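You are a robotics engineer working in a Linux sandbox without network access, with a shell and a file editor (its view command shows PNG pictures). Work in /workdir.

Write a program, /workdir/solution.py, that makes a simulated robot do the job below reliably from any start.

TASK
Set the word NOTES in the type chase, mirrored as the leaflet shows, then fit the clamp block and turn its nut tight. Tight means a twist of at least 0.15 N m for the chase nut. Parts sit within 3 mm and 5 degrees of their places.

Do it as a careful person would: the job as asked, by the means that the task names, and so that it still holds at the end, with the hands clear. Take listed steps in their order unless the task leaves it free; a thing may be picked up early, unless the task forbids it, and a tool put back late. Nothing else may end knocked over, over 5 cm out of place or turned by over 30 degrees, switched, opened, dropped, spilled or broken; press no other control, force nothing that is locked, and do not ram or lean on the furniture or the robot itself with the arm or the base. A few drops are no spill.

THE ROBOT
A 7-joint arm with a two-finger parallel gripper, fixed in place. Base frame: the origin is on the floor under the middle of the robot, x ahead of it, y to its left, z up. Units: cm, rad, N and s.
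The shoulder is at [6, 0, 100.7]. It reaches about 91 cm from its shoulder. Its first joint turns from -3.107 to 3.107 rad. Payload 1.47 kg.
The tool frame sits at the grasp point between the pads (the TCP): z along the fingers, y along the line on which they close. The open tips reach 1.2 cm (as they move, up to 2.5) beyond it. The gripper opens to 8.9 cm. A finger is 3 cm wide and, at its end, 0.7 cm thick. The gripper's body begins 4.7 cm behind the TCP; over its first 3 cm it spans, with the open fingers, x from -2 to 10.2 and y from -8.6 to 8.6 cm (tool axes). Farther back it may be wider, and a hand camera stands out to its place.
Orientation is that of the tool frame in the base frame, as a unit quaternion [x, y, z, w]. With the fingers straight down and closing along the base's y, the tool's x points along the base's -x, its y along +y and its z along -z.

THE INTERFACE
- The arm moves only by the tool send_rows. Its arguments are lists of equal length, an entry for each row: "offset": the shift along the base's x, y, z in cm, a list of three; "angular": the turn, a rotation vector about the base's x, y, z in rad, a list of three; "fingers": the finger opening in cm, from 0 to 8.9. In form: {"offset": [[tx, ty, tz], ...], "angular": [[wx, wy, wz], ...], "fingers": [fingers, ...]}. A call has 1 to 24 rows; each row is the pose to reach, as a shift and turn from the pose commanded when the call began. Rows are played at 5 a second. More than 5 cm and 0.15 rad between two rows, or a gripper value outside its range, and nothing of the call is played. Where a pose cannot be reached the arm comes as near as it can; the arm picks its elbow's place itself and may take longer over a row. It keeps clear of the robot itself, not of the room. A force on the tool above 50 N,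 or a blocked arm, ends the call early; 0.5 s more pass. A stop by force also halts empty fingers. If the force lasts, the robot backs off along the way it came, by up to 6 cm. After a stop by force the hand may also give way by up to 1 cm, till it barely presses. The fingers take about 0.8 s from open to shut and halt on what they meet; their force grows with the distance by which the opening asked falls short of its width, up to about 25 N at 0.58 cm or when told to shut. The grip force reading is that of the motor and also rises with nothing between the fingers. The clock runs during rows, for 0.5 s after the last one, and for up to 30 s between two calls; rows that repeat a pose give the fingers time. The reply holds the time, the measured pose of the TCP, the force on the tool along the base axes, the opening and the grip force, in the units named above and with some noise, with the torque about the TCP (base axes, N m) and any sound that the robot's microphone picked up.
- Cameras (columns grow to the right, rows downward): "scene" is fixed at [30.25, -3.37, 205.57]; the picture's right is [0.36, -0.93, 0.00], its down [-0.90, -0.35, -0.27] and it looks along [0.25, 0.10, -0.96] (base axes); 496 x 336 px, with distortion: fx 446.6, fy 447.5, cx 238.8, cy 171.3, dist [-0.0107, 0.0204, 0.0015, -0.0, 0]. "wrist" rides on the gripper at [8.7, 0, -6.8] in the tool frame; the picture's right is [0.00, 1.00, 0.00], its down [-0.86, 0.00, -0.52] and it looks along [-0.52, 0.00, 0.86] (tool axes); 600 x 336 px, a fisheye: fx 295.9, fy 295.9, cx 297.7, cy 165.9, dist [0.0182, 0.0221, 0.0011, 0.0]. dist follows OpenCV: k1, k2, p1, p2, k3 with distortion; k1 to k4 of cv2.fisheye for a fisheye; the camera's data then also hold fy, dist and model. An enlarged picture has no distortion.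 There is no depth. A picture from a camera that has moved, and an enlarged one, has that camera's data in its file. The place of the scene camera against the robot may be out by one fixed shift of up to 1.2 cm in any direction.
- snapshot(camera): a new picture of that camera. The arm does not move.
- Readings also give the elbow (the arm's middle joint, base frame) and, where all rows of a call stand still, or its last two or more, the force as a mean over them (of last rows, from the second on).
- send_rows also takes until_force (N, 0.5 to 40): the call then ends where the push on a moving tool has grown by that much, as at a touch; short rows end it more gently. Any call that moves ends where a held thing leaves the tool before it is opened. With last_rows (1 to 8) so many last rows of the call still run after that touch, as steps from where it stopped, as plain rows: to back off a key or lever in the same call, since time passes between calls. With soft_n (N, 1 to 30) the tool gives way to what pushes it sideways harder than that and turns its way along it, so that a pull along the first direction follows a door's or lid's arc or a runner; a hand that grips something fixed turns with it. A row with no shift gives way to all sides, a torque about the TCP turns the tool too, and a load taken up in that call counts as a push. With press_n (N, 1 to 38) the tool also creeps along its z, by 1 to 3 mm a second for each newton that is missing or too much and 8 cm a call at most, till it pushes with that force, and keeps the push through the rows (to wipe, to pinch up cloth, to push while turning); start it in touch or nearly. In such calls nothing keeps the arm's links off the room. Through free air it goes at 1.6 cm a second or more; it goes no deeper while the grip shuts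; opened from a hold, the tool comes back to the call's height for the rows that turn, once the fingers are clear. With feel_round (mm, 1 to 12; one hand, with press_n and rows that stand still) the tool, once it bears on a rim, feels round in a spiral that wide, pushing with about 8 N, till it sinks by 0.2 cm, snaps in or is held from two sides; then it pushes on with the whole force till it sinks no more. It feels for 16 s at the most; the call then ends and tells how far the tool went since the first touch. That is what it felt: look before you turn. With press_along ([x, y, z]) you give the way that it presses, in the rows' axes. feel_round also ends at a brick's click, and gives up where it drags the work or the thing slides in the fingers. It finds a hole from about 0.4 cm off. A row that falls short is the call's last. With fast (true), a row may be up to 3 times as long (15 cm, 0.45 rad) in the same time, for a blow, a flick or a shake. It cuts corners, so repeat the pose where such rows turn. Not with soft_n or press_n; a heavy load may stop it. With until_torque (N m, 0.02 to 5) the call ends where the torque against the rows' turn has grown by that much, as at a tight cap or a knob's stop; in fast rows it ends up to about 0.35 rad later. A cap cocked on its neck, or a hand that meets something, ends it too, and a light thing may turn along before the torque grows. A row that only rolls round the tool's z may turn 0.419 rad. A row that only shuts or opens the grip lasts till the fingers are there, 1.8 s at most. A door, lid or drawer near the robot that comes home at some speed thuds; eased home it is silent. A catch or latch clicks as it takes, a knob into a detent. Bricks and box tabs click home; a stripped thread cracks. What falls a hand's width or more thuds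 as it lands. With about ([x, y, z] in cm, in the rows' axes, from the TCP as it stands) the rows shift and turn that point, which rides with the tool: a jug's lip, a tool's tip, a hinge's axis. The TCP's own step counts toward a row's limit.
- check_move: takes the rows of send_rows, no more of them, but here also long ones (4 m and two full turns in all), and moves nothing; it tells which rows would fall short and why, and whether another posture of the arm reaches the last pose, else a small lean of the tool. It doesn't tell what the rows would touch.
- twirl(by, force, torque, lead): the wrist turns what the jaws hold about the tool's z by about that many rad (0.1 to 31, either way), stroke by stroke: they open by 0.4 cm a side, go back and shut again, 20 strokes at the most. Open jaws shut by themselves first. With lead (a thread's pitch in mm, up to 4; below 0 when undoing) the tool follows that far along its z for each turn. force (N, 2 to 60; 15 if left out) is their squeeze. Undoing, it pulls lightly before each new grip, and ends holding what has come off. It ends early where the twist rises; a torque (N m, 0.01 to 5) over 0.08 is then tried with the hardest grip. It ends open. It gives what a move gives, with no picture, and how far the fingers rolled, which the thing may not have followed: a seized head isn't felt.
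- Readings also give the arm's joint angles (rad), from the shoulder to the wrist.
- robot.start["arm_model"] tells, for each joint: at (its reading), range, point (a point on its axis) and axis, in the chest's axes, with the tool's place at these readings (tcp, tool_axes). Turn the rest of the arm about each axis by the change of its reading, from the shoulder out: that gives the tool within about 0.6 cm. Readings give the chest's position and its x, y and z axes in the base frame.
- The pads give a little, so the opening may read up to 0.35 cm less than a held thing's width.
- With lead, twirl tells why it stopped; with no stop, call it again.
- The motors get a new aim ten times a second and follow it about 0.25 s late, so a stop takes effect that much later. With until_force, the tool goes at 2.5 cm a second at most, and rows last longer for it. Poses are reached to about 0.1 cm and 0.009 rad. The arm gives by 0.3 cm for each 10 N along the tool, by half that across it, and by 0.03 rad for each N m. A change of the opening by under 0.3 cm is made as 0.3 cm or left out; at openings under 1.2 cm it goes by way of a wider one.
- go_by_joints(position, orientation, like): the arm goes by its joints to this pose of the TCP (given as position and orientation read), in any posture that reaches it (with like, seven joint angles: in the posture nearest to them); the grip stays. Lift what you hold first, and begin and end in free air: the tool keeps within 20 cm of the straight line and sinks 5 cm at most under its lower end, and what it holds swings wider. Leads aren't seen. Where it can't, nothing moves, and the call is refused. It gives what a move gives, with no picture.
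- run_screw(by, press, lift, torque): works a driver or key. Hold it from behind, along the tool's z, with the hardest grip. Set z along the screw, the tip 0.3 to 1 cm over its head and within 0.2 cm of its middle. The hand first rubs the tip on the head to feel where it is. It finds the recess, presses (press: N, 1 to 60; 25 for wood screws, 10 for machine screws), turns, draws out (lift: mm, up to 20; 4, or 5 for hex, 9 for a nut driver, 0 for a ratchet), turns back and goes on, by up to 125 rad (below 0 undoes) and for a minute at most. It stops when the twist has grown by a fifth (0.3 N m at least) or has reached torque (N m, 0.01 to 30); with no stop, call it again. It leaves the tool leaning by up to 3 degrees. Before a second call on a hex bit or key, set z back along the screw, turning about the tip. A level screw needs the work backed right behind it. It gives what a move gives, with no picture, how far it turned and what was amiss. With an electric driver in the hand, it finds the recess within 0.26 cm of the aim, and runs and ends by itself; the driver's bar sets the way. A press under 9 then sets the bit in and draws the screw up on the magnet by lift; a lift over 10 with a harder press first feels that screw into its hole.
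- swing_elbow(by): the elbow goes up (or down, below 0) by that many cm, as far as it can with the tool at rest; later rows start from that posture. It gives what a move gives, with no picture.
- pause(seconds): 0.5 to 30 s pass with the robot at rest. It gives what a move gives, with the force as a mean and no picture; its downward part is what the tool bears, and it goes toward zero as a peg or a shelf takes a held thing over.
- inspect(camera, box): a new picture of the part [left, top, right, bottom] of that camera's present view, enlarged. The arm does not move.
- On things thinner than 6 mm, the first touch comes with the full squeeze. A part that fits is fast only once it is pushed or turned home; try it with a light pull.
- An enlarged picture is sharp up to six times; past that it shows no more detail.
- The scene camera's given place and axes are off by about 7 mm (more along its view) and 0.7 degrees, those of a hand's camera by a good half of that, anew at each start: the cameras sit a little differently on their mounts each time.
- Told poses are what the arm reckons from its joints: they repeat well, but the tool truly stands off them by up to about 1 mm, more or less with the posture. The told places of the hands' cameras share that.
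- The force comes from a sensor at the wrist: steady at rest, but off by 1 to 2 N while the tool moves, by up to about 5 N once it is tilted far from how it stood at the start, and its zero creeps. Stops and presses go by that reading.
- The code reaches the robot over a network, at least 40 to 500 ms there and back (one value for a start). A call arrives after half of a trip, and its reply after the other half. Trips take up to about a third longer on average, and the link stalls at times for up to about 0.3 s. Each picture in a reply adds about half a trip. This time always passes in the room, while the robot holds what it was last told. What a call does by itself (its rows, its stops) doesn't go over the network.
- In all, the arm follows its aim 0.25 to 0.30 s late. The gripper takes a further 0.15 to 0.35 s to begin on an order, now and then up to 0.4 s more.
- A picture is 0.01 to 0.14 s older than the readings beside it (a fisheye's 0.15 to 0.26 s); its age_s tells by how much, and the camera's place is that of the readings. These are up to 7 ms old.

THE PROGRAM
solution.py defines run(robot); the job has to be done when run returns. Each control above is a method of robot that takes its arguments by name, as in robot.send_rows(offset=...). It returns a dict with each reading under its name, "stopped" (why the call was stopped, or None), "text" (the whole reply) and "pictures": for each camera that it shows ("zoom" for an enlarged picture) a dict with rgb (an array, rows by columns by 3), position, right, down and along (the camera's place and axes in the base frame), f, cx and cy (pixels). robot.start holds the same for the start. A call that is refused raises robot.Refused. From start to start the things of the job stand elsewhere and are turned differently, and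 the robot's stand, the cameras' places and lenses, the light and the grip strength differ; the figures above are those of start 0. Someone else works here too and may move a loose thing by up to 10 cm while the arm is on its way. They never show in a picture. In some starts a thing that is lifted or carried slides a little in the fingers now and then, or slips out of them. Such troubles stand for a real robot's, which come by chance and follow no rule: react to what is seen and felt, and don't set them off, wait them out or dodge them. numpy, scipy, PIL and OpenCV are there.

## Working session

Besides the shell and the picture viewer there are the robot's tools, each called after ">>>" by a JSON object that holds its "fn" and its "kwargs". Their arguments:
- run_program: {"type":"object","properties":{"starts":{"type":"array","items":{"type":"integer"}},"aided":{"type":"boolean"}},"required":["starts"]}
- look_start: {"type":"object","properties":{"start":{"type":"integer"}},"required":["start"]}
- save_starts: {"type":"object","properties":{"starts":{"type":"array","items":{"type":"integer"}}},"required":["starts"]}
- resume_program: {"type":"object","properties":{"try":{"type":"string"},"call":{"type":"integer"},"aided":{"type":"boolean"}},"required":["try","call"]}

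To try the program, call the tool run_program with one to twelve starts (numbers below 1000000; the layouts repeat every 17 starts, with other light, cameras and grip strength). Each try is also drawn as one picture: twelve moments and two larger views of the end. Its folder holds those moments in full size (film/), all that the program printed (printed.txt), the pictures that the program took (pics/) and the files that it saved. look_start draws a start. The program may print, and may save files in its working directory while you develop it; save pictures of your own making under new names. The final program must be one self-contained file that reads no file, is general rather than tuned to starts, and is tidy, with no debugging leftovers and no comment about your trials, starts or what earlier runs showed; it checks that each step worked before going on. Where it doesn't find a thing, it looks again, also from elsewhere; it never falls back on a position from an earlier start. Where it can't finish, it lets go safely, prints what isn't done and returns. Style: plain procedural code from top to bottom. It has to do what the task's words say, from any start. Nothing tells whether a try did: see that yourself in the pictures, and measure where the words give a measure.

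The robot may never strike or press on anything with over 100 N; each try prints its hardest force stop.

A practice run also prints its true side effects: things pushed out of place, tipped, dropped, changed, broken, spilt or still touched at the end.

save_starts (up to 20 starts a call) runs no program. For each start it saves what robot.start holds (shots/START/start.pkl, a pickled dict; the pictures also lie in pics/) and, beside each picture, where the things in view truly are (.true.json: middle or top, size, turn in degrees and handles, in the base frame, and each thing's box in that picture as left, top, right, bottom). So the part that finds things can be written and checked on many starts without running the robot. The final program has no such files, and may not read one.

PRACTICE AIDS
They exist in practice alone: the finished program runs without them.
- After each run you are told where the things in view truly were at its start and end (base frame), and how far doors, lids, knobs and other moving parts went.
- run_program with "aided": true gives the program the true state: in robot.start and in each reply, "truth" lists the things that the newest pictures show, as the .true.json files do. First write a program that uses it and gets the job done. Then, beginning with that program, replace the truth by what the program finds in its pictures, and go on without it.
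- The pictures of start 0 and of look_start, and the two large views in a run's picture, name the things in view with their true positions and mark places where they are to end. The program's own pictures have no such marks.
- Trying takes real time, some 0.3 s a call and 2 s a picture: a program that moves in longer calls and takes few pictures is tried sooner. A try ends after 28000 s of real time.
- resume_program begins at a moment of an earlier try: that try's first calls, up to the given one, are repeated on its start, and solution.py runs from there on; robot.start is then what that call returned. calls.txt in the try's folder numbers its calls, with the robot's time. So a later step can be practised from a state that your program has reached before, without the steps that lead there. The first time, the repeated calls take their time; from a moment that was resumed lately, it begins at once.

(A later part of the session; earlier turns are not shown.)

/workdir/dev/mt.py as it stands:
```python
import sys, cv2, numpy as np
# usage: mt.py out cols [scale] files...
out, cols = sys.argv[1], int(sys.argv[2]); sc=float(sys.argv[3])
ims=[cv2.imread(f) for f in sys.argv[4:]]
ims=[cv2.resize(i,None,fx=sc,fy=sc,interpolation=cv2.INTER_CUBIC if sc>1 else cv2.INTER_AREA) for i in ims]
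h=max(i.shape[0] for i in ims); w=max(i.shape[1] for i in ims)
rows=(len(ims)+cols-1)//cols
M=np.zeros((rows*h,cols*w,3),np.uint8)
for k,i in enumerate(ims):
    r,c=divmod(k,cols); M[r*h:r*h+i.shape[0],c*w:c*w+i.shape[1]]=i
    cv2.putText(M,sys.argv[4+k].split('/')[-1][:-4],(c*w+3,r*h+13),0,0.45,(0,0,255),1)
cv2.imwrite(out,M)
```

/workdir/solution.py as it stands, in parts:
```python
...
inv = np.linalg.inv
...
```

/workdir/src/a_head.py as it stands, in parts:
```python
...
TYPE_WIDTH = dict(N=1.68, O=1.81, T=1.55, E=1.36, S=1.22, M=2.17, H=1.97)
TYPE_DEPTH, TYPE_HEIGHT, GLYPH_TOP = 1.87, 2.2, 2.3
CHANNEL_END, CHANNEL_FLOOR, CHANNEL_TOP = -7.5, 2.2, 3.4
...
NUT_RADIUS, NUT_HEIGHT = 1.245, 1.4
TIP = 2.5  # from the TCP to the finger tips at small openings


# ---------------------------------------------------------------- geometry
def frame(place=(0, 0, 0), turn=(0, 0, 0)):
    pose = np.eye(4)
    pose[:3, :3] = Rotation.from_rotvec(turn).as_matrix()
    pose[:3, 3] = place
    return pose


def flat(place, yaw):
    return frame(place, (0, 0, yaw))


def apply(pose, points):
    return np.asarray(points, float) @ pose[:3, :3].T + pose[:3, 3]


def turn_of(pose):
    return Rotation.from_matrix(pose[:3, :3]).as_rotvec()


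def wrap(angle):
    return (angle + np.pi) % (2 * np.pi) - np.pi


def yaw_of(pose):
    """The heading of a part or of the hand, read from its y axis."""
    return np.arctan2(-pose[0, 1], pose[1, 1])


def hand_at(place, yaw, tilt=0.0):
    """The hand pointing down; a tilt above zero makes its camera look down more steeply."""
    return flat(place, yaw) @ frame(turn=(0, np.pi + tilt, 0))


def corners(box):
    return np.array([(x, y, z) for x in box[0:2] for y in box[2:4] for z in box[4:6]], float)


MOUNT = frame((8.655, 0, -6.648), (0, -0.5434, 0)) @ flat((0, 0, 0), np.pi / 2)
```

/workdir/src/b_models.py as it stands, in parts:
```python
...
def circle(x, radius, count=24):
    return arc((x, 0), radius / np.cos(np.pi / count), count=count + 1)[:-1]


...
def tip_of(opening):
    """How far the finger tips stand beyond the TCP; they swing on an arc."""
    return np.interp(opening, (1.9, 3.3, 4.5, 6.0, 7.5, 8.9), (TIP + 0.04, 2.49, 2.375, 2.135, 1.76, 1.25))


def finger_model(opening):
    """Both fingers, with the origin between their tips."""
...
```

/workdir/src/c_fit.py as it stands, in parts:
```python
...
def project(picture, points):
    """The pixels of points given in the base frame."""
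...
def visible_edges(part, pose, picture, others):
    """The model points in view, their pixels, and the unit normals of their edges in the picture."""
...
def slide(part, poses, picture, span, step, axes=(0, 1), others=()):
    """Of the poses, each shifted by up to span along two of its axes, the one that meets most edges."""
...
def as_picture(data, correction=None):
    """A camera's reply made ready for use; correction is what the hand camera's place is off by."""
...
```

```bash
cd /workdir && cat > src/d_motion.py <<'E'

# ---------------------------------------------------------------- moving and looking

def note(job, reply):
    job.reply = reply
    job.hand = frame(reply["position"], Rotation.from_quat(reply["orientation"]).as_rotvec())
    job.force = np.array(reply["wrist_force"])
    return reply


def gap(a, b):
    """The distance and the angle between two poses."""
    return norm(a[:3, 3] - b[:3, 3]), norm(turn_of(inv(a) @ b))


def shifted(pose, shift):
    return frame(shift) @ pose


def bearing(job, place):
    return np.arctan2(*(place[:2] - job.shoulder[:2])[::-1])


def stretch(job, hand):
    """How far from the shoulder the wrist has to be for this pose of the hand."""
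    away = apply(inv(hand), job.shoulder) + (0, 0, WRIST_BEHIND)
    return np.hypot(norm(away[:2]) - WRIST_ASIDE, away[2])


def leaned(hand, pivot, turn):
    return frame(pivot, turn) @ frame(-np.asarray(pivot)) @ hand


def within_reach(job, hand, pivot=None):
    """The pose, leaned outward about the pivot as far as the arm needs to get there."""
    pivot = apply(hand, (0, 0, TIP)) if pivot is None else pivot
    heading = bearing(job, pivot)
    for lean in np.arange(0, 1.0, 0.01):
        pose = leaned(hand, pivot, lean * np.array([np.sin(heading), -np.cos(heading), 0]))
        if stretch(job, pose) < ARM_REACH:
            break
    return pose


def path_to(job, goal, step):
    """Poses on the straight way to the goal, the hand turning the way round that its last joint allows."""
    start = job.aim
    joint = job.reply["joint angles"][6] + wrap(bearing(job, goal[:3, 3]) - bearing(job, start[:3, 3]))
    turn = wrap(yaw_of(goal) - yaw_of(start))
    if abs(turn) > 0.3:
        turn = joint - wrap(joint - turn)
    lean = turn_of(inv(start) @ flat((0, 0, 0), -turn) @ goal)
    shift = goal[:3, 3] - start[:3, 3]
    count = int(max(1, np.ceil(norm(shift) / step), np.ceil((abs(turn) + norm(lean)) / 0.14)))
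    return [leaned(start, start[:3, 3], (0, 0, s * turn)) @ frame(turn=s * lean) + np.outer([*(s * shift), 0], (0, 0, 0, 1))
            for s in np.arange(1, count + 1) / count]


def play(job, poses, **feel):
    """Sends the poses as rows. Tells whether the hand got to the last one."""
    for first in range(0, len(poses), 24):
        rows = poses[first:first + 24]
        reply = note(job, job.robot.send_rows(
            offset=[(row[:3, 3] - job.aim[:3, 3]).tolist() for row in rows],
            angular=[turn_of(row @ inv(job.aim)).tolist() for row in rows],
            fingers=[float(job.opening)] * len(rows), **feel))
        distance, angle = gap(rows[-1], job.hand)
        if reply["stopped"] or distance > 0.5 or angle > 0.03:
            job.aim = job.hand
            return False
        job.aim = rows[-1]
    return True


def move(job, goal, step=3.0, rest=2, **feel):
    return play(job, path_to(job, goal, step) + [goal] * rest, **feel)


def set_fingers(job, opening):
    job.opening = opening
    play(job, [job.aim] * 4)


def aim_camera(point, yaw, distance, tilt=0.0):
    """The pose of the hand at which its camera looks at the point from this distance."""
    hand = hand_at((0, 0, 0), yaw, tilt)
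    return shifted(hand, point - apply(hand @ MOUNT, (0, 0, distance)))


def take_picture(job, points=None):
    """A picture of the hand camera, enlarged on the points if any are given."""
    if points is None:
        data = job.robot.snapshot(camera="wrist")["pictures"]["wrist"]
    else:
        job.lens.eye = job.hand @ MOUNT @ job.correction
        pixels = project(job.lens, points).clip(0, job.lens.tone.shape[1::-1])
        box = [int(v) for v in (*pixels.min(0), *np.ceil(pixels.max(0)))]
        data = job.robot.inspect(camera="wrist", box=box)["pictures"]["zoom"]
    picture = as_picture(data, job.correction)
    opening = job.reply["grip_width"]
    picture.shades = [(finger_model(opening).shade, picture.hand @ frame((0, 0, tip_of(opening))))]
    return picture


def around(part, pose, margin):
    """The corners of a box round a part."""
    return apply(pose, corners(np.stack([part.points.min(0) - margin, part.points.max(0) + margin], 1).ravel()))


def calibrate(job):
    """Finds how the hand camera sits on its mount from where it sees the fingers."""
    set_fingers(job, 4.5)
    fingers = finger_model(job.reply["grip_width"])
    tips = frame((0, 0, tip_of(job.reply["grip_width"])))
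    picture = take_picture(job, apply(job.hand, corners((-1.8, 1.8, -3.5, 3.5, -1, 2.7))))
    picture.shades = []
    nominal = picture.hand @ tips
    seen = slide(fingers, [nominal @ frame((0, 0, z)) for z in (-0.6, -0.3, 0, 0.3, 0.6)], picture, 0.9, 0.06)
    seen, share = fit(fingers, seen, picture, (1, 1, 1, 0.02, 0, 0.02), (0.15, 0.1, 0.07, 0.05, 0.035, 0.035))
    if share > 0.75:
        job.correction = inv(picture.told) @ nominal @ inv(seen) @ picture.eye
    return share > 0.75


def begin(robot):
    job = SimpleNamespace(robot=robot, opening=8.9, correction=np.eye(4),
                          lens=as_picture(robot.start["pictures"]["wrist"]),
                          shoulder=np.add(robot.start["chest position"], robot.start["arm_model"]["point"][1]))
    note(job, robot.start)
    job.aim = job.hand
    return job
E
python3 - <<'E'
p='src/a_head.py'; s=open(p).read()
s=s.replace('TIP = 2.5  # from the TCP to the finger tips at small openings\n','TIP = 2.5  # from the TCP to the finger tips at small openings\nWRIST_BEHIND, WRIST_ASIDE, ARM_REACH = 24.67, 7.6, 64.0\n')
open(p,'w').write(s)
E
cat > dev/xl.py <<'E'

import pickle
np.set_printoptions(precision=3, suppress=True, linewidth=200)
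LOG = []
def save(name, pic, items=(), others=()):
    im = pic.rgb[:, :, ::-1].copy()
    for part, pose in items:
        for q in visible_edges(part, pose, pic, others)[1]: cv2.circle(im, tuple(np.round(q*8).astype(int)), 5, (0,0,255), -1, shift=3)
    cv2.imwrite(f'v{len(LOG):02d}_{name}.png', im); LOG.append((name, pic, [(p.name, q) for p, q in items]))
def dump(): pickle.dump(LOG, open('log.pkl', 'wb'))
def truth(job):
    T = getattr(job, 'T', {}); job.T = T
    for cam in ('wrist', 'scene'): T.update({t['name']: t for t in job.robot.snapshot(camera=cam)['truth']})
    return T
def tpose(t, z): return flat((*t['centre'][:2], z), np.radians(t['yaw']))
def show(tag, p): print(tag, p[:3, 3], np.degrees(turn_of(p)).round(1))
def rd(job, tag=''):
    r = job.reply; print(tag, 'F', job.force, 'M', r['moment'], 'w', r['grip_width'], r['grasp_force'], r['stopped'], r['text'].split('\n')[-1] if 'chest' not in r['text'].split('\n')[-1] else '')
def lookout(job):
    up = job.aim.copy(); up[2, 3] = 113; move(job, up)
    g = aim_camera((62, 10, 74), np.pi + .15, 42, .543)
    note(job, job.robot.go_by_joints(position=g[:3, 3].tolist(), orientation=Rotation.from_matrix(g[:3, :3]).as_quat().tolist(), like=[.2, 0, 0, 1.7, 0, 1.2, 0])); job.aim = g
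    move(job, g, rest=3)
E
cat > dev/e5.py <<'E'
def run(robot):
    job = begin(robot); lookout(job); T = truth(job)
    C = tpose(T['type chase'], 74); cy = yaw_of(C)
    move(job, aim_camera(apply(C, (-2, 0, 2)), cy + .9, 22)); print('cal', calibrate(job)); show('corr', job.correction)
    set_fingers(job, 8.9); pic = take_picture(job, around(CHASE, C, .7))
    p = slide(CHASE, [C @ flat((0, 0, z), a) for a in (-.02, 0, .02) for z in (-.3, 0, .3)], pic, .6, .06)
    p, sh = fit(CHASE, p, pic, (1, 1, 1, 0, 0, .05), (.2, .15, .1, .07, .05, .04, .035)); show('chase %.2f' % sh, inv(C) @ p); save('chase', pic, [(CHASE, p)]); C = p
    x = CHANNEL_END; placed = []
    for L in 'SE':
        P = TYPES[L]; w = TYPE_WIDTH[L]; q = tpose(T[f'letter {L.lower()} type'], 74.5)
        G = hand_at((-(1.75 - w / 2) * -1, 0, TYPE_HEIGHT - .85 + TIP), 0)
        move(job, shifted(job.aim, (0, 0, 3))); job.opening = 4.0
        move(job, shifted(within_reach(job, q @ G), (0, 0, 6)))
        move(job, shifted(within_reach(job, q @ G), (0, 0, 1.8)), rest=3)
        pic = take_picture(job, around(P, q, 1.2)); p = slide(P, [q], pic, .4, .04); p, sh = fit(P, p, pic, (1, 1, 1, 0, 0, .1)); show(L + ' tray %.2f' % sh, inv(q) @ p); save('tray', pic, [(P, p)]); q = p
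        job.opening = 3.0
        move(job, within_reach(job, q @ G), step=.5, until_force=4); rd(job, 'down')
        set_fingers(job, 0); rd(job, 'shut')
        move(job, shifted(job.aim, (0, 0, 2)), step=1); rd(job, 'lifted')
        pic = take_picture(job, around(P, job.hand @ inv(G), 1.2)); p = slide(P, [pic.hand @ inv(G)], pic, .3, .04); p, sh = fit(P, p, pic, (1, 1, 1, .1, .1, .1)); save('hand', pic, [(P, p)])
        H = inv(pic.hand) @ p; show('in hand %.2f' % sh, G @ H)
        goal = C @ frame((x + w / 2 + .25, 0, CHANNEL_FLOOR))
        move(job, shifted(job.aim, (0, 0, 3))); move(job, shifted(goal, (0, 0, 3.5)) @ inv(H))
        move(job, shifted(goal, (0, 0, 1.5)) @ inv(H), rest=3)
        pic = take_picture(job, apply(goal, corners((-3, 3, -3, 3, 0, 3.5))))
        p, sh = fit(P, pic.hand @ H, pic, (1, 1, 1, .1, .1, .1)); c, s2 = fit(CHASE, C, pic, (.3, .3, .3, 0, 0, .02), others=[(P, p)] + placed); save('hover', pic, [(P, p), (CHASE, c)], [(P, p)] + placed)
        show('in hand %.2f' % sh, inv(H) @ inv(pic.hand) @ p); show('chase %.2f' % s2, inv(C) @ c); show('letter in chase', inv(c) @ p)
        H = inv(pic.hand) @ p; goal = c @ frame((x + w / 2 + .25, 0, CHANNEL_FLOOR))
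        move(job, shifted(goal, (0, 0, 1.35)) @ inv(H)); show('pre', inv(c) @ job.hand @ H); rd(job)
        move(job, shifted(goal, (0, 0, -.2)) @ inv(H), step=.2, until_force=3); show('down', inv(c) @ job.hand @ H); rd(job)
        play(job, [job.aim] * 3); show('rest', inv(c) @ job.hand @ H); rd(job)
        move(job, shifted(job.aim, (0, 0, .08))); show('up', inv(c) @ job.hand @ H); rd(job)
        move(job, shifted(job.aim, -.4 * c[:3, 0]), step=.06, until_force=2.5); show('slid', inv(c) @ job.hand @ H); rd(job)
        play(job, [job.aim] * 3); show('rest', inv(c) @ job.hand @ H); rd(job)
        set_fingers(job, 3); rd(job, 'open')
        move(job, shifted(job.aim, (0, 0, 2.5)), step=1, rest=3)
        q = c @ frame((x + w / 2, 0, CHANNEL_FLOOR)); pic = take_picture(job, around(P, q, 2)); p = slide(P, [q], pic, .3, .04, others=[(CHASE, c)] + placed); p, sh = fit(P, p, pic, (1, 1, .1, 0, 0, .1), others=[(CHASE, c)] + placed); save('set', pic, [(P, p)], [(CHASE, c)] + placed)
        show('set %.2f' % sh, inv(q) @ p); placed.append((P, q)); x += w
    dump()
E
cat > mk.sh <<'E'
#!/bin/bash
# usage: mk.sh extra files...
cd /workdir; cat src/*.py "$@" > solution.py; python3 -c "import ast;ast.parse(open('solution.py').read())"
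E
chmod +x mk.sh; ./mk.sh dev/xl.py dev/e5.py
```

```text
(no output)
```

>>> {"fn": "run_program", "kwargs": {"starts": [1], "aided": true}}

```text
start 1: the program ran to its end; ended at 78 s after 52 calls; force stops 0; side effects: none; picture: runs/008_start1/film.png
truly, at the start (base frame, cm): letter s type middle [70.1, 22.4, 75.7], turned -101.0 degrees; letter e type middle [65.9, 35.9, 75.7], turned -101.0 degrees; letter t type middle [72.0, 32.2, 75.7], turned -101.0 degrees; letter o type middle [64.0, 26.1, 75.7], turned -101.0 degrees; letter n type middle [63.1, 21.2, 75.7], turned -101.0 degrees; clamp block middle [73.8, -6.0, 75.5], turned -44.0 degrees; chase nut middle [64.2, -13.2, 74.7], turned -137.0 degrees; letter m type middle [65.0, 31.0, 75.7], turned -101.0 degrees; type tray middle [67.8, 27.9, 74.5], turned -101.0 degrees; letter h type middle [71.0, 27.3, 75.7], turned -101.0 degrees
truly, at the end (base frame, cm): letter s type middle [65.8, 9.9, 77.6], turned -90.0 degrees; letter e type middle [65.8, 8.6, 77.6], turned -90.0 degrees; letter t type middle [72.0, 32.2, 75.7], turned -101.0 degrees; letter o type middle [64.0, 26.1, 75.7], turned -101.0 degrees; letter n type middle [63.1, 21.2, 75.7], turned -101.0 degrees; clamp block middle [73.8, -6.0, 75.5], turned -44.0 degrees; chase nut middle [64.2, -13.2, 74.7], turned -137.0 degrees; type chase middle [65.8, 3.0, 75.8], turned -90.0 degrees; letter h type middle [71.0, 27.3, 75.7], turned -101.0 degrees; type tray middle [67.8, 27.9, 74.5], turned -101.0 degrees; letter m type middle [65.0, 31.0, 75.7], turned -101.0 degrees; leaflet middle [91.9, -4.7, 87.3], turned -89.0 degrees
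 commanded pose now lies on the row's line, as far along as the tool got stopped in row 9: the force on the tool changed by as much as was asked; the commanded pose now lies on the row's line, as far along as the tool got
rest [-6.588  0.019  2.346] [ 0.3 -0.2 -0.3]
 F [ 0.  -0.2  0.1] M [0.02, -0.02, 0.0] w 1.92 22.7 None 
up [-6.618  0.019  2.466] [ 0.3 -0.2 -0.3]
 F [ 0.  -0.2 -0.5] M [0.03, 0.0, 0.0] w 1.92 22.9 None 
slid [-6.938  0.029  2.396] [ 0.3 -0.2 -0.3]
 F [-0.1 -0.8 -0.7] M [0.01, 0.0, 0.02] w 1.89 23.2 None 
rest [-6.938  0.029  2.396] [ 0.3 -0.2 -0.3]
 F [-0.1 -0.9 -0.6] M [0.0, 0.01, 0.01] w 1.89 22.6 None 
open F [ 0.  -0.1 -0.2] M [0.02, 0.01, 0.0] w 3.0 0.1 None 
set 0.94 [ 0.004 -0.014  0.094] [-0.   0.  -0.5]
E tray 0.85 [-0.127  0.041 -0.015] [-0.  -0.  -0.3]
down F [ 0.1 -0.2  0. ] M [0.03, 0.02, 0.0] w 3.0 0.1 None 
shut F [ 0.1 -0.3  0.1] M [0.04, 0.04, 0.0] w 1.89 23.1 None 
lifted F [ 0.1 -0.2 -0.5] M [0.02, 0.01, 0.0] w 1.89 23.0 None 
in hand 0.97 [-0.014  0.008  0.025] [-0.   0.2  0.1]
in hand 0.81 [ 0.055 -0.005 -0.049] [-0.  -0.5 -0. ]
chase 0.44 [-0.032  0.036  0.099] [0.  0.  0.1]
letter in chase [-5.261  0.011  3.593] [ 0.  -0.3 -0.3]
pre [-5.323 -0.012  3.561] [ 0.1 -0.2 -0.2]
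 F [-0.1 -0.3 -0.4] M [0.03, 0.0, 0.0] w 1.89 22.8 None 
down [-5.33   0.063  2.319] [-0.   0.2  0.4]
 F [-0.1 -0.2  0.7] M [0.04, -0.04, 0.0] w 1.89 22.8 stopped in row 9: the force on the tool changed by as much as was asked; the commanded pose now lies on the row's line, as far along as the tool got stopped in row 9: the force on the tool changed by as much as was asked; the commanded pose now lies on the row's line, as far along as the tool got
rest [-5.34   0.052  2.319] [-0.   0.2  0.4]
 F [ 0.  -0.4  0.3] M [0.01, -0.04, 0.0] w 1.89 22.7 None 
up [-5.33   0.043  2.389] [-0.   0.2  0.4]
 F [-0.1 -0.2 -0.3] M [0.02, -0.01, 0.0] w 1.89 23.0 None 
slid [-5.568  0.005  2.403] [-0.  -0.2  0.2]
 F [-0.3 -1.2  0. ] M [-0.01, -0.04, 0.0] w 1.89 22.6 stopped in row 9: the force on the tool changed by as much as was asked; the commanded pose now lies on the row's line, as far along as the tool got stopped in row 9: the force on the tool changed by as much as was asked; the commanded pose now lies on the row's line, as far along as the tool got
rest [-5.568  0.005  2.383] [-0.  -0.2  0.2]
 F [-0.1 -0.7 -0.3] M [0.02, -0.02, 0.0] w 1.89 22.8 None 
open F [-0.1 -0.2  0. ] M [0.03, -0.02, 0.0] w 3.0 0.0 None 
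set 0.87 [0.007 0.019 0.097] [ 0.   0.  -0.4]
```

```bash
cd /workdir/runs/008_start1 && cut -c1-150 printed.txt | head -22; python3 ../../dev/mt.py ../../pics/a.png 3 0.75 v0[0-4]*.png v07*.png
```

```text
cal True
corr [ 0.273 -0.135  0.257] [-0.  -0.2 -0.1]
chase 0.78 [-0.01  -0.099 -0.053] [-0.   0.  -0.3]
S tray 0.90 [-0.064 -0.057 -0.036] [ 0.   0.  -0.2]
down F [-0.1 -0.2  0.2] M [0.03, -0.01, 0.0] w 2.96 0.1 None 
shut F [-0.2 -0.1  0.4] M [0.03, -0.01, 0.01] w 1.92 23.2 None 
lifted F [ 0.   0.  -0.6] M [-0.01, 0.0, 0.0] w 1.92 22.7 None 
in hand 0.90 [-0.024  0.002 -0.052] [0.  0.8 0.5]
in hand 0.92 [ 0.01   0.009 -0.014] [ 0.3 -0.   0.2]
chase 0.56 [0.041 0.067 0.013] [-0.  -0.   0.3]
letter in chase [-6.623 -0.013  3.733] [ 0.2 -0.2 -0.4]
pre [-6.628 -0.001  3.556] [ 0.3 -0.2 -0.3]
 F [ 0.  -0.1 -0.5] M [0.02, 0.0, 0.0] w 1.92 22.8 None 
down [-6.588  0.019  2.346] [ 0.3 -0.2 -0.3]
 F [ 0.2 -0.2  0.3] M [0.03, 0.0, 0.0] w 1.92 23.0 stopped in row 9: the force on the tool changed by as much as was asked; the commanded pose now lie
rest [-6.588  0.019  2.346] [ 0.3 -0.2 -0.3]
 F [ 0.  -0.2  0.1] M [0.02, -0.02, 0.0] w 1.92 22.7 None 
up [-6.618  0.019  2.466] [ 0.3 -0.2 -0.3]
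 F [ 0.  -0.2 -0.5] M [0.03, 0.0, 0.0] w 1.92 22.9 None 
slid [-6.938  0.029  2.396] [ 0.3 -0.2 -0.3]
 F [-0.1 -0.8 -0.7] M [0.01, 0.0, 0.02] w 1.89 23.2 None 
rest [-6.938  0.029  2.396] [ 0.3 -0.2 -0.3]
```

View /workdir/pics/a.png

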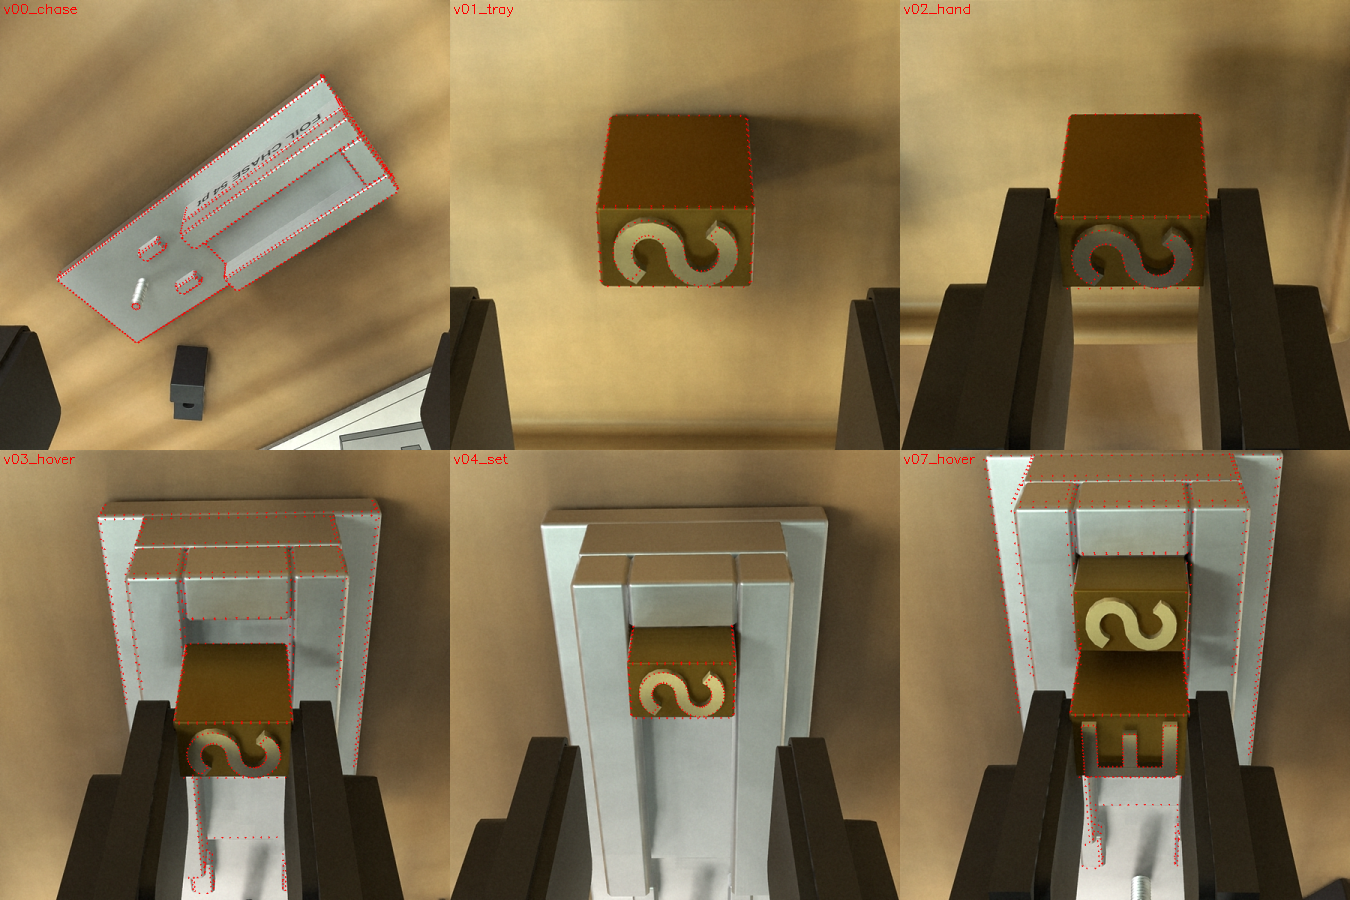

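```bash
cd /workdir && sed -i "s/r\['stopped'\], r\['text'\].split('\\\\n')\[-1\] if 'chest' not in r\['text'\].split('\\\\n')\[-1\] else '')/(r['text'].split('chest axes')[-1].split('\\\\n', 1) + [''])[1][:200])/" dev/xl.py && grep -n "def rd" -A1 dev/xl.py && cat > dev/e6.py <<'E'
def pick(job, P, q, G, op, others=()):
    job.opening = op + 1
    move(job, shifted(job.aim, (0, 0, 83 - job.aim[2, 3] + 2)))
    g = within_reach(job, q @ G)
    move(job, shifted(g, (0, 0, 85 - g[2, 3])))
    move(job, shifted(g, (0, 0, 2.2)), rest=3)
    pic = take_picture(job, around(P, q, 1.2)); p = slide(P, [q], pic, .4, .04); p, sh = fit(P, p, pic, (1, 1, .1, 0, 0, .1 * (P is not NUT))); show(P.name + ' %.2f' % sh, inv(q) @ p); save('tray', pic, [(P, p)]); q = p
    job.opening = op; g = within_reach(job, q @ G); show('lean', inv(q @ G) @ g)
    move(job, g, step=.5, until_force=4); rd(job, 'down')
    set_fingers(job, 0); rd(job, 'shut')
    move(job, shifted(job.aim, (0, 0, 2)), step=1); rd(job, 'lifted')
    H = inv(g) @ q
    pic = take_picture(job, around(P, job.hand @ H, 1.2)); p = slide(P, [pic.hand @ H, pic.hand @ inv(G)], pic, .3, .04); p, sh = fit(P, p, pic, (1, 1, 1, .1, .1, .1 * (P is not NUT))); save('hand', pic, [(P, p)])
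    H = inv(pic.hand) @ p; show('in hand %.2f' % sh, G @ H)
    move(job, shifted(job.aim, (0, 0, 4)))
    return H
def hover(job, P, H, C, goal, h, placed):
    move(job, shifted(goal, (0, 0, h + 2)) @ inv(H))
    move(job, shifted(goal, (0, 0, h)) @ inv(H), rest=3)
    pic = take_picture(job, apply(goal, corners((-3, 4, -3, 3, 0, 3.5))))
    p, sh = fit(P, pic.hand @ H, pic, (.1, .1, .1, .03, .03, .03)); c, s2 = fit(CHASE, C, pic, (.3, .3, .3, 0, 0, .02), others=[(P, p)] + placed); save('hover', pic, [(P, p), (CHASE, c)], [(P, p)] + placed)
    show('in hand %.2f' % sh, inv(H) @ inv(pic.hand) @ p); show('chase %.2f' % s2, inv(C) @ c)
    return inv(pic.hand) @ p, c
def run(robot):
    job = begin(robot); lookout(job); T = truth(job)
    C = tpose(T['type chase'], 74); cy = yaw_of(C)
    move(job, aim_camera(apply(C, (-2, 0, 2)), cy + .9, 22)); print('cal', calibrate(job)); show('corr', job.correction)
    set_fingers(job, 8.9); pic = take_picture(job, around(CHASE, C, .7))
    p = slide(CHASE, [C @ flat((0, 0, z), a) for a in (-.02, 0, .02) for z in (-.3, 0, .3)], pic, .6, .06)
    p, sh = fit(CHASE, p, pic, (1, 1, 1, 0, 0, .05), (.2, .15, .1, .07, .05, .04, .035)); show('chase %.2f' % sh, inv(C) @ p); save('chase', pic, [(CHASE, p)]); C = p
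    x = CHANNEL_END; placed = []
    for L in 'SETON':
        P = TYPES[L]; w = TYPE_WIDTH[L]; q = tpose(T[f'letter {L.lower()} type'], 74.5)
        H = pick(job, P, q, hand_at((1.75 - w / 2, 0, TYPE_HEIGHT - .9 + TIP), 0), 3.0)
        rel = frame((x + w / 2 + .25, 0, 2.3))
        H, c = hover(job, P, H, C, C @ rel, 1.5, placed); goal = c @ rel
        move(job, shifted(goal, (0, 0, -.3)) @ inv(H), step=.2, until_force=3); show('down', inv(c) @ job.hand @ H); rd(job)
        move(job, shifted(job.aim, (0, 0, .06)))
        move(job, shifted(job.aim, -.45 * c[:3, 0]), step=.06, until_force=2.5); show('slid', inv(c) @ job.hand @ H); rd(job)
        set_fingers(job, 3)
        move(job, shifted(job.aim, (0, 0, 2.5)), step=1, rest=3)
        q = c @ frame((x + w / 2, 0, 2.3)); pic = take_picture(job, around(P, q, 2)); p = slide(P, [q], pic, .3, .04, others=[(CHASE, c)] + placed); p, sh = fit(P, p, pic, (1, 1, .1, 0, 0, .1), others=[(CHASE, c)] + placed); save('set', pic, [(P, p)], [(CHASE, c)] + placed)
        show('set %.2f' % sh, inv(q) @ p); placed.append((P, q)); x += w
    q = tpose(T['clamp block'], 74)
    H = pick(job, BLOCK, q, hand_at((BLOCK_FACE + 1.75, 0, 1.4 + TIP), 0), 3.0)
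    rel = frame((STUD_X - HOLE_X, 0, PLATE_TOP))
    H, c = hover(job, BLOCK, H, C, C @ rel @ frame((.3, 0, 0)), 2.3, placed); goal = c @ rel
    move(job, shifted(goal, (0, 0, 2.2)) @ inv(H)); rd(job)
    move(job, shifted(goal, (0, 0, -.3)) @ inv(H), step=.2, until_force=4); show('down', inv(c) @ job.hand @ H); rd(job)
    set_fingers(job, 3); move(job, shifted(job.aim, (0, 0, 3.5)), step=1, rest=3)
    pic = take_picture(job, around(BLOCK, goal, 2)); p, sh = fit(BLOCK, goal, pic, (1, 1, .1, 0, 0, .1), others=[(CHASE, c)] + placed); save('set', pic, [(BLOCK, p)], [(CHASE, c)] + placed); show('set %.2f' % sh, inv(goal) @ p); placed.append((BLOCK, goal))
    q = flat((*T['chase nut']['centre'][:2], 74), cy)
    H = pick(job, NUT, q, hand_at((0, 0, .55 + TIP), 0), 3.6)
    rel = frame((STUD_X, 0, STUD_TOP))
    H, c = hover(job, NUT, H, C, C @ rel, .6, placed); goal = c @ rel
    move(job, shifted(goal, (0, 0, -.6)) @ inv(H), step=.15, until_force=3); show('down', inv(c) @ job.hand @ H); rd(job)
    for k in range(7):
        note(job, robot.twirl(by=6.3 if k < 2 else 25, lead=1.0, torque=.25)); job.aim = job.hand; show('twirl', inv(c) @ job.hand); rd(job); print(job.reply['t'], job.reply['joint angles'][6], job.reply['text'].split('chest axes')[-1][60:])
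        pic = take_picture(job, around(NUT, goal, 2.5)); save('nut', pic)
        if job.reply['stopped']: break
    job.opening = 4; set_fingers(job, 4); move(job, shifted(job.aim, (0, 0, 5)), step=1, rest=3); save('end', take_picture(job, around(CHASE, C, .5)))
    dump()
E
./mk.sh dev/xl.py dev/e6.py
```

```text
17:def rd(job, tag=''):
18-    r = job.reply; print(tag, 'F', job.force, 'M', r['moment'], 'w', r['grip_width'], r['grasp_force'], (r['text'].split('chest axes')[-1].split('\n', 1) + [''])[1][:200])
```

>>> {"fn": "run_program", "kwargs": {"starts": [1], "aided": true}}

```text
start 1: the program ran to its end; ended at 322 s after 139 calls; force stops 0; side effects: none; picture: runs/009_start1/film.png
truly, at the start (base frame, cm): letter s type middle [70.1, 22.4, 75.7], turned -101.0 degrees; letter e type middle [65.9, 35.9, 75.7], turned -101.0 degrees; letter t type middle [72.0, 32.2, 75.7], turned -101.0 degrees; letter o type middle [64.0, 26.1, 75.7], turned -101.0 degrees; letter n type middle [63.1, 21.2, 75.7], turned -101.0 degrees; clamp block middle [73.8, -6.0, 75.5], turned -44.0 degrees; chase nut middle [64.2, -13.2, 74.7], turned -137.0 degrees; letter m type middle [65.0, 31.0, 75.7], turned -101.0 degrees; type tray middle [67.8, 27.9, 74.5], turned -101.0 degrees; letter h type middle [71.0, 27.3, 75.7], turned -101.0 degrees
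truly, at the end (base frame, cm): letter s type middle [65.8, 9.9, 77.6], turned -91.0 degrees; letter e type middle [65.8, 8.5, 77.6], turned -91.0 degrees; letter t type middle [65.8, 7.1, 77.6], turned -90.0 degrees; letter o type middle [65.7, 5.4, 77.6], turned -90.0 degrees; letter n type middle [65.7, 3.6, 77.6], turned -90.0 degrees; clamp block middle [65.7, -0.4, 76.5], turned -89.0 degrees; chase nut middle [65.7, -2.0, 76.7], turned 50.0 degrees; type chase middle [65.7, 3.0, 75.8], turned -91.0 degrees; leaflet middle [91.9, -4.7, 87.3], turned -89.0 degrees; letter h type middle [71.0, 27.3, 75.7], turned -101.0 degrees; type tray middle [67.8, 27.9, 74.5], turned -101.0 degrees; letter m type middle [65.0, 31.0, 75.7], turned -101.0 degrees
.1]
 F [ 0.1 -0.3  0.6] M [0.04, -0.01, 0.01] w 1.89 23.0 stopped in row 10: the force on the tool changed by as much as was asked; the commanded pose now lies on the row's line, as far along as the tool got
slid [-0.672 -0.01   2.362] [ 0.2  0.5 -0.1]
 F [ 0.4 -1.5  0. ] M [0.04, -0.01, 0.01] w 1.89 22.7 stopped in row 8: the force on the tool changed by as much as was asked; the commanded pose now lies on the row's line, as far along as the tool got
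set 0.83 [ 0.135 -0.029 -0.032] [-0.   0.  -0.1]
clamp block 0.76 [ 0.053 -0.012 -0.005] [-0.   0.  -0.8]
lean [-0.  0.  0.] [ 0. -0. -0.]
down F [ 0.2 -0.2  0.3] M [0.03, 0.03, 0.01] w 3.04 0.0 
shut F [ 0.4 -0.3  0.5] M [0.05, 0.04, 0.0] w 1.92 23.8 
lifted F [ 0.1 -0.1 -1.1] M [0.01, 0.02, 0.0] w 1.92 23.1 
in hand 0.80 [-0.159  0.016  0.069] [-0.1  0.6  0.3]
in hand 0.86 [0.034 0.003 0.001] [ 0.3 -0.3 -0.2]
chase 0.77 [-0.073  0.059  0.202] [ 0.  0. -0.]
 F [ 0.1 -0.2 -1. ] M [0.03, 0.02, 0.0] w 1.92 22.9 
down [3.467 0.061 0.924] [ 0.   0.3 -0.1]
 F [ 0.1 -0.3  0.5] M [0.05, 0.01, 0.0] w 1.92 22.7 stopped in row 14: the force on the tool changed by as much as was asked; the commanded pose now lies on the row's line, as far along as the tool got
set 0.87 [0.112 0.046 0.013] [-0.   0.  -0.1]
nut 1.00 [-0.043  0.007 -0.015] [-0.  0. -0.]
lean [ 0. -0.  0.] [-0. -0. -0.]
down F [ 0.  -0.2  0.3] M [0.03, 0.0, 0.01] w 3.56 0.2 
shut F [ 0.1 -0.2  0.3] M [0.03, 0.01, 0.0] w 2.48 22.8 
lifted F [ 0.  -0.1 -0.2] M [0.02, 0.0, -0.01] w 2.48 22.6 
in hand 1.00 [-0.001  0.003 -0.007] [-0.   0.5 -0. ]
in hand 1.00 [-0.001 -0.003 -0.004] [-0.  0. -0.]
chase 0.68 [-0.073  0.058  0.174] [-0.   0.  -0.1]
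down [ 5.007 -0.036  2.241] [0.  0.2 0.3]
 F [ 0.3 -0.1  0.4] M [0.01, 0.08, 0.0] w 2.48 22.8 stopped in row 8: the force on the tool changed by as much as was asked; the commanded pose now lies on the row's line, as far along as the tool got
twirl [ 4.847 -0.041  5.292] [-180.     0.9   -0.5]
 F [ 0.  -0.2  0.3] M [0.03, 0.01, 0.0] w 3.8 0.0 fingers rolled: 6.301
strokes: 3
214.5 1.222 s rolled: 6.301
strokes: 3
twirl [ 4.897 -0.081  5.432] [-180.     3.3   -0.8]
 F [ 0.4 -0.3  0.2] M [0.05, 0.07, -0.01] w 3.8 0.0 fingers rolled: 6.301
strokes: 4
243.9 1.347 s rolled: 6.301
strokes: 4
twirl [ 5.077 -0.1    5.732] [132.2 121.3   0.9]
 F [0.3 0.  1.6] M [0.05, 0.05, 0.0] w 0.0 18.2 fingers rolled: 15.027
strokes: 7
stopped: the grip shut on nothing
317.9 0.045 s rolled: 15.027
strokes: 7
stopped: the grip shut on nothing
```

```bash
cd /workdir/runs/009_start1 && cut -c1-110 printed.txt | sed -n '28,52p'; ls *.png; python3 ../../dev/mt.py ../../pics/a.png 4 0.65 v2[2-4]*.png v2[6-9]*.png v3*.png
```

```text
 F [ 0.1 -1.3 -0.4] M [0.0, -0.02, 0.01] w 1.89 22.7 stopped in row 9: the force on the tool changed by as muc
set 0.78 [-0.01  -0.024  0.038] [ 0.  -0.  -0.1]
type T 0.90 [-0.061 -0.051 -0.024] [ 0.   0.  -0.1]
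lean [-0.074 -0.1    0.003] [-2.3  1.7 -0. ]
down F [ 0.  -0.3  0.2] M [0.04, 0.01, 0.0] w 3.0 0.0 
shut F [ 0.1 -0.3  0.3] M [0.03, -0.01, -0.01] w 1.92 22.7 
lifted F [ 0.  -0.3 -0.1] M [0.04, 0.0, 0.0] w 1.92 22.4 
in hand 0.90 [-0.015 -0.067 -0.054] [-2.4 -1.9  0.2]
in hand 0.91 [-0.046 -0.005 -0.029] [-0.1  1.8 -0.1]
chase 0.72 [-0.123  0.049  0.092] [0.  0.  0.1]
down [-3.854 -0.009  2.32 ] [-0.1 -0.1 -0.1]
 F [ 0.  -0.2  0.6] M [0.05, 0.0, 0.0] w 1.92 23.1 stopped in row 10: the force on the tool changed by as much
slid [-4.084  0.01   2.35 ] [-0.1 -0.1 -0.1]
 F [ 0.2 -1.1 -0.1] M [0.01, 0.0, 0.01] w 1.92 22.5 stopped in row 8: the force on the tool changed by as much
set 0.87 [0.156 0.008 0.029] [-0.   0.  -0.3]
type O 0.95 [-0.035  0.035 -0.072] [-0.   0.  -0.2]
lean [0. 0. 0.] [-0. -0.  0.]
down F [ 0.  -0.3  0.3] M [0.05, 0.01, 0.01] w 3.04 0.0 
shut F [-0.1 -0.3  0.4] M [0.04, 0.02, 0.0] w 1.89 23.0 
lifted F [ 0.  -0.2 -0.8] M [0.02, 0.01, 0.0] w 1.89 22.9 
in hand 0.98 [-0.08   0.008 -0.023] [0.  0.7 0. ]
in hand 0.91 [-0.021 -0.007 -0.006] [-0.1  0.5 -0.1]
chase 0.72 [-0.289  0.039  0.186] [-0.   0.  -0.1]
down [-2.137  0.004  2.182] [-0.1  0.  -0.2]
 F [ 0.4 -0.3  0.8] M [0.04, 0.0, 0.0] w 1.89 22.9 stopped in row 11: the force on the tool changed by as much
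film.png
v00_chase.png
v01_tray.png
v02_hand.png
v03_hover.png
v04_set.png
v05_tray.png
v06_hand.png
v07_hover.png
v08_set.png
v09_tray.png
v10_hand.png
v11_hover.png
v12_set.png
v13_tray.png
v14_hand.png
v15_hover.png
v16_set.png
v17_tray.png
v18_hand.png
v19_hover.png
v20_set.png
v21_tray.png
v22_hand.png
v23_hover.png
v24_set.png
v25_tray.png
v26_hand.png
v27_hover.png
v28_nut.png
v29_nut.png
v30_nut.png
v31_end.png
```

View /workdir/pics/a.png

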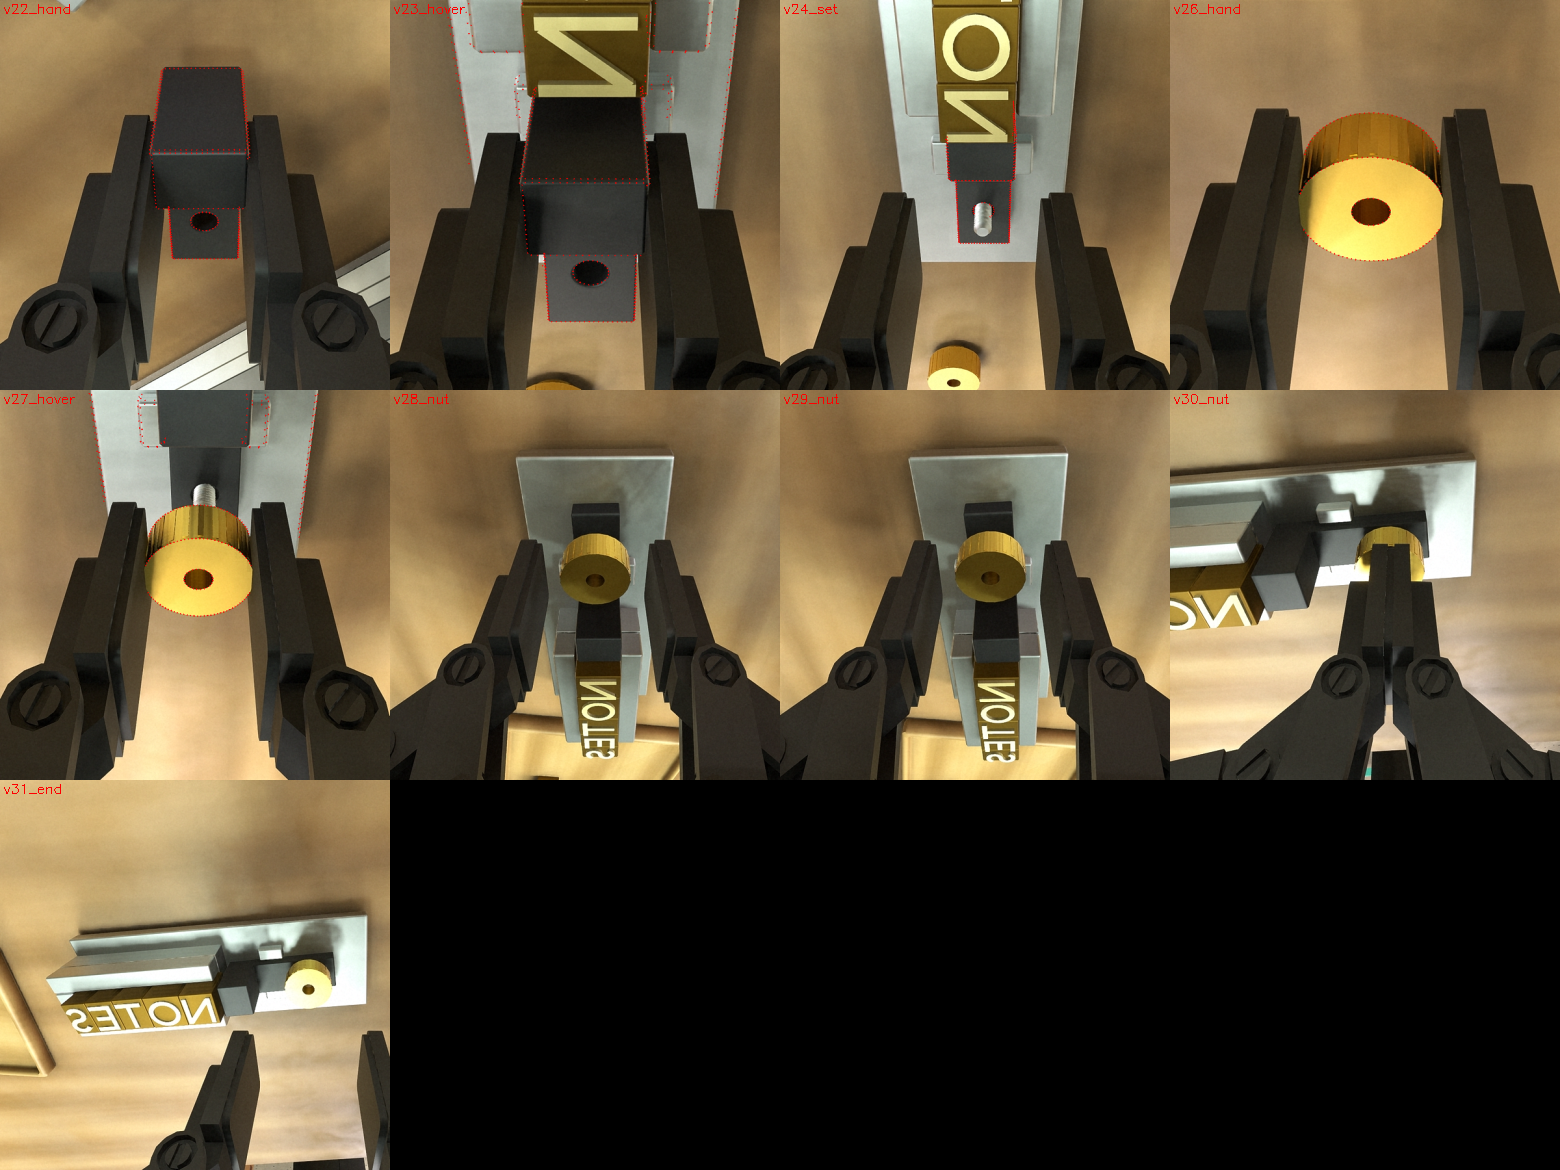

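```bash
cd /workdir && tail -14 runs/009_start1/calls.txt | cut -c1-150; cat > dev/e7.py <<'E'
def run(robot):
    job = SimpleNamespace(robot=robot, opening=0.0, shoulder=np.array([6, 0, 100.7])); note(job, robot.start); job.aim = job.hand
    print(robot.start.keys())
    base = hand_at(job.hand[:3, 3], yaw_of(job.hand)); total = 0; z = 0
    def at(a, z): return base @ frame((0, 0, z), (0, 0, a))
    a0 = 0
    for k in range(18):
        job.opening = 0
        M = []
        for seg in range(1):
            rows = [at(a, z + a / 2 / np.pi * .1) for a in np.linspace(0, np.pi, 17)[1:]]
            ok = play(job, rows + rows[-1:], until_torque=.12)
        a = turn_of(inv(base) @ job.hand @ frame(turn=(0, 0, -1.5)))[2] + 1.5; total += a; z += a / 2 / np.pi * .1
        print('%.2f turns' % (total / 2 / np.pi), (inv(base) @ job.hand)[:3, 3], end=''); rd(job)
        if not ok: break
        set_fingers(job, 3.0)
        play(job, [at(a, z) for a in np.linspace(np.pi, 0, 9)[1:]] + [at(0, z)] * 2)
        set_fingers(job, 0)
    for k in range(14):
        play(job, [job.aim @ frame(turn=(0, 0, .04))] * 3); print('%.3f' % yaw_of(job.hand), end=''); rd(job)
        if abs(job.reply['moment'][2]) > .33: break
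    set_fingers(job, 3.0); rd(job)
    move(job, shifted(job.aim, (0, 0, 5)))
    robot.inspect(camera='wrist', box=[150, 30, 450, 330])
E
./mk.sh dev/xl.py dev/e7.py
```

```text
126 189.1 s send_rows
127 190.9 s send_rows
128 192.3 s send_rows
129 192.4 s inspect
130 194.7 s send_rows
131 214.5 s twirl
132 214.6 s inspect
133 243.9 s twirl
134 244.0 s inspect
135 317.9 s twirl
136 318.0 s inspect
137 320.1 s send_rows
138 322.3 s send_rows
139 322.4 s inspect
```

>>> {"fn": "resume_program", "kwargs": {"try": "009_start1", "call": 130}}

```text
start 1: the program ran to its end; ended at 332 s after 62 calls; force stops 0; side effects: none; picture: runs/010_start1/film.png
truly, at the start (base frame, cm): letter s type middle [70.1, 22.4, 75.7], turned -101.0 degrees; letter e type middle [65.9, 35.9, 75.7], turned -101.0 degrees; letter t type middle [72.0, 32.2, 75.7], turned -101.0 degrees; letter o type middle [64.0, 26.1, 75.7], turned -101.0 degrees; letter n type middle [63.1, 21.2, 75.7], turned -101.0 degrees; clamp block middle [73.8, -6.0, 75.5], turned -44.0 degrees; chase nut middle [64.2, -13.2, 74.7], turned -137.0 degrees; letter m type middle [65.0, 31.0, 75.7], turned -101.0 degrees; type tray middle [67.8, 27.9, 74.5], turned -101.0 degrees; letter h type middle [71.0, 27.3, 75.7], turned -101.0 degrees
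truly, at the end (base frame, cm): letter s type middle [65.8, 9.9, 77.6], turned -90.0 degrees; letter e type middle [65.8, 8.5, 77.6], turned -91.0 degrees; letter t type middle [65.8, 7.1, 77.6], turned -91.0 degrees; letter o type middle [65.8, 5.4, 77.6], turned -91.0 degrees; letter n type middle [65.7, 3.6, 77.6], turned -91.0 degrees; clamp block middle [65.7, -0.4, 76.5], turned -90.0 degrees; chase nut middle [65.7, -2.0, 76.5], turned -153.0 degrees; type chase middle [65.7, 3.0, 75.8], turned -90.0 degrees; leaflet middle [91.9, -4.7, 87.3], turned -89.0 degrees; letter h type middle [71.0, 27.3, 75.7], turned -101.0 degrees; type tray middle [67.8, 27.9, 74.5], turned -101.0 degrees; letter m type middle [65.0, 31.0, 75.7], turned -101.0 degrees
dict_keys(['stopped', 'text', 't', 'position', 'orientation', 'wrist_force', 'moment', 'grip_width', 'grasp_force', 'joint angles', 'elbow', "joints allow a turn about the tool's z of", 'chest position', 'chest axes', 'stopped in row 8', 'pictures', 'arm_model'])
0.50 turns [-0.04 -0.02  0.02] F [ 1.7 -2.7  0. ] M [0.01, 0.03, 0.02] w 2.48 22.7 
1.00 turns [-0.09 -0.    0.03] F [ 1.1 -2.6  0.3] M [-0.01, 0.03, 0.02] w 2.48 22.9 
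1.50 turns [-0.06 -0.02  0.14] F [ 1.3 -2.6  0.3] M [0.0, 0.05, 0.03] w 2.48 22.5 
2.00 turns [-0.08  0.01  0.15] F [ 1.4 -2.9  0.4] M [0.0, 0.07, 0.03] w 2.48 23.3 
2.50 turns [-0.06 -0.03  0.21] F [ 0.2 -0.4  0.4] M [0.03, 0.07, 0.01] w 2.48 23.1 
3.00 turns [-0.08 -0.01  0.23] F [ 1.9 -2.6  0.2] M [0.02, 0.11, 0.02] w 2.48 22.6 
3.50 turns [-0.07  0.01  0.27] F [ 1.7 -3.2  0.1] M [0.04, 0.1, 0.02] w 2.48 22.4 
4.00 turns [-0.05 -0.01  0.4 ] F [ 1.6 -2.8  0.4] M [0.03, 0.1, 0.02] w 2.44 23.1 
4.50 turns [-0.04 -0.02  0.4 ] F [ 2.  -3.   0.1] M [0.05, 0.1, 0.02] w 2.44 23.2 
5.00 turns [0.03 0.   0.45] F [ 0.2 -0.9  0.4] M [0.06, 0.07, 0.0] w 2.31 22.8 
5.51 turns [-0.07 -0.01  0.49] F [ 1.7 -3.   0.4] M [0.07, 0.07, 0.02] w 2.31 23.2 
5.97 turns [-0.01 -0.03  0.57] F [ 0.4 -0.2  0.7] M [0.04, 0.08, -0.17] w 2.31 22.6 stopped in row 17: the torque grew by the amount asked; the commanded pose is now the measured one
1.776 F [ 0.8 -0.5  0.2] M [-0.02, -0.01, 0.15] w 2.31 22.8 
1.736 F [ 1.  -0.8  0.3] M [-0.02, -0.03, 0.15] w 2.31 22.8 
1.697 F [ 0.3 -0.3  0.6] M [0.08, 0.18, 0.21] w 2.31 22.8 
1.654 F [ 1.5 -1.   0.3] M [0.01, 0.0, 0.25] w 2.31 23.1 
1.619 F [-2.  2.  1.] M [0.09, 0.07, 0.21] w 2.37 22.9 
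1.579 F [ 1.3 -0.4  0.2] M [0.04, 0.08, 0.22] w 2.37 22.9 
1.540 F [-0.1 -0.5  0.3] M [0.0, -0.01, 0.24] w 2.41 22.0 
1.499 F [ 0.6 -0.1  0.2] M [0.09, 0.15, 0.21] w 2.44 23.2 
1.458 F [ 0.7 -0.5  0.2] M [0.09, 0.16, 0.19] w 2.44 23.4 
1.412 F [ 0.8 -0.4  0.3] M [0.09, 0.15, 0.15] w 2.48 23.3 
1.374 F [ 1.3 -0.7  0. ] M [0.06, 0.07, 0.17] w 2.48 23.3 
1.333 F [ 1.  -0.5  0.2] M [0.06, 0.12, 0.16] w 2.48 22.6 
1.297 F [-0.4  0.   0.8] M [0.06, 0.13, 0.09] w 2.48 23.0 
1.250 F [ 0.9 -0.4  0.3] M [0.08, 0.14, 0.09] w 2.48 23.4 
 F [ 0.4 -0.4  0.2] M [0.05, 0.06, 0.0] w 3.0 0.0
```

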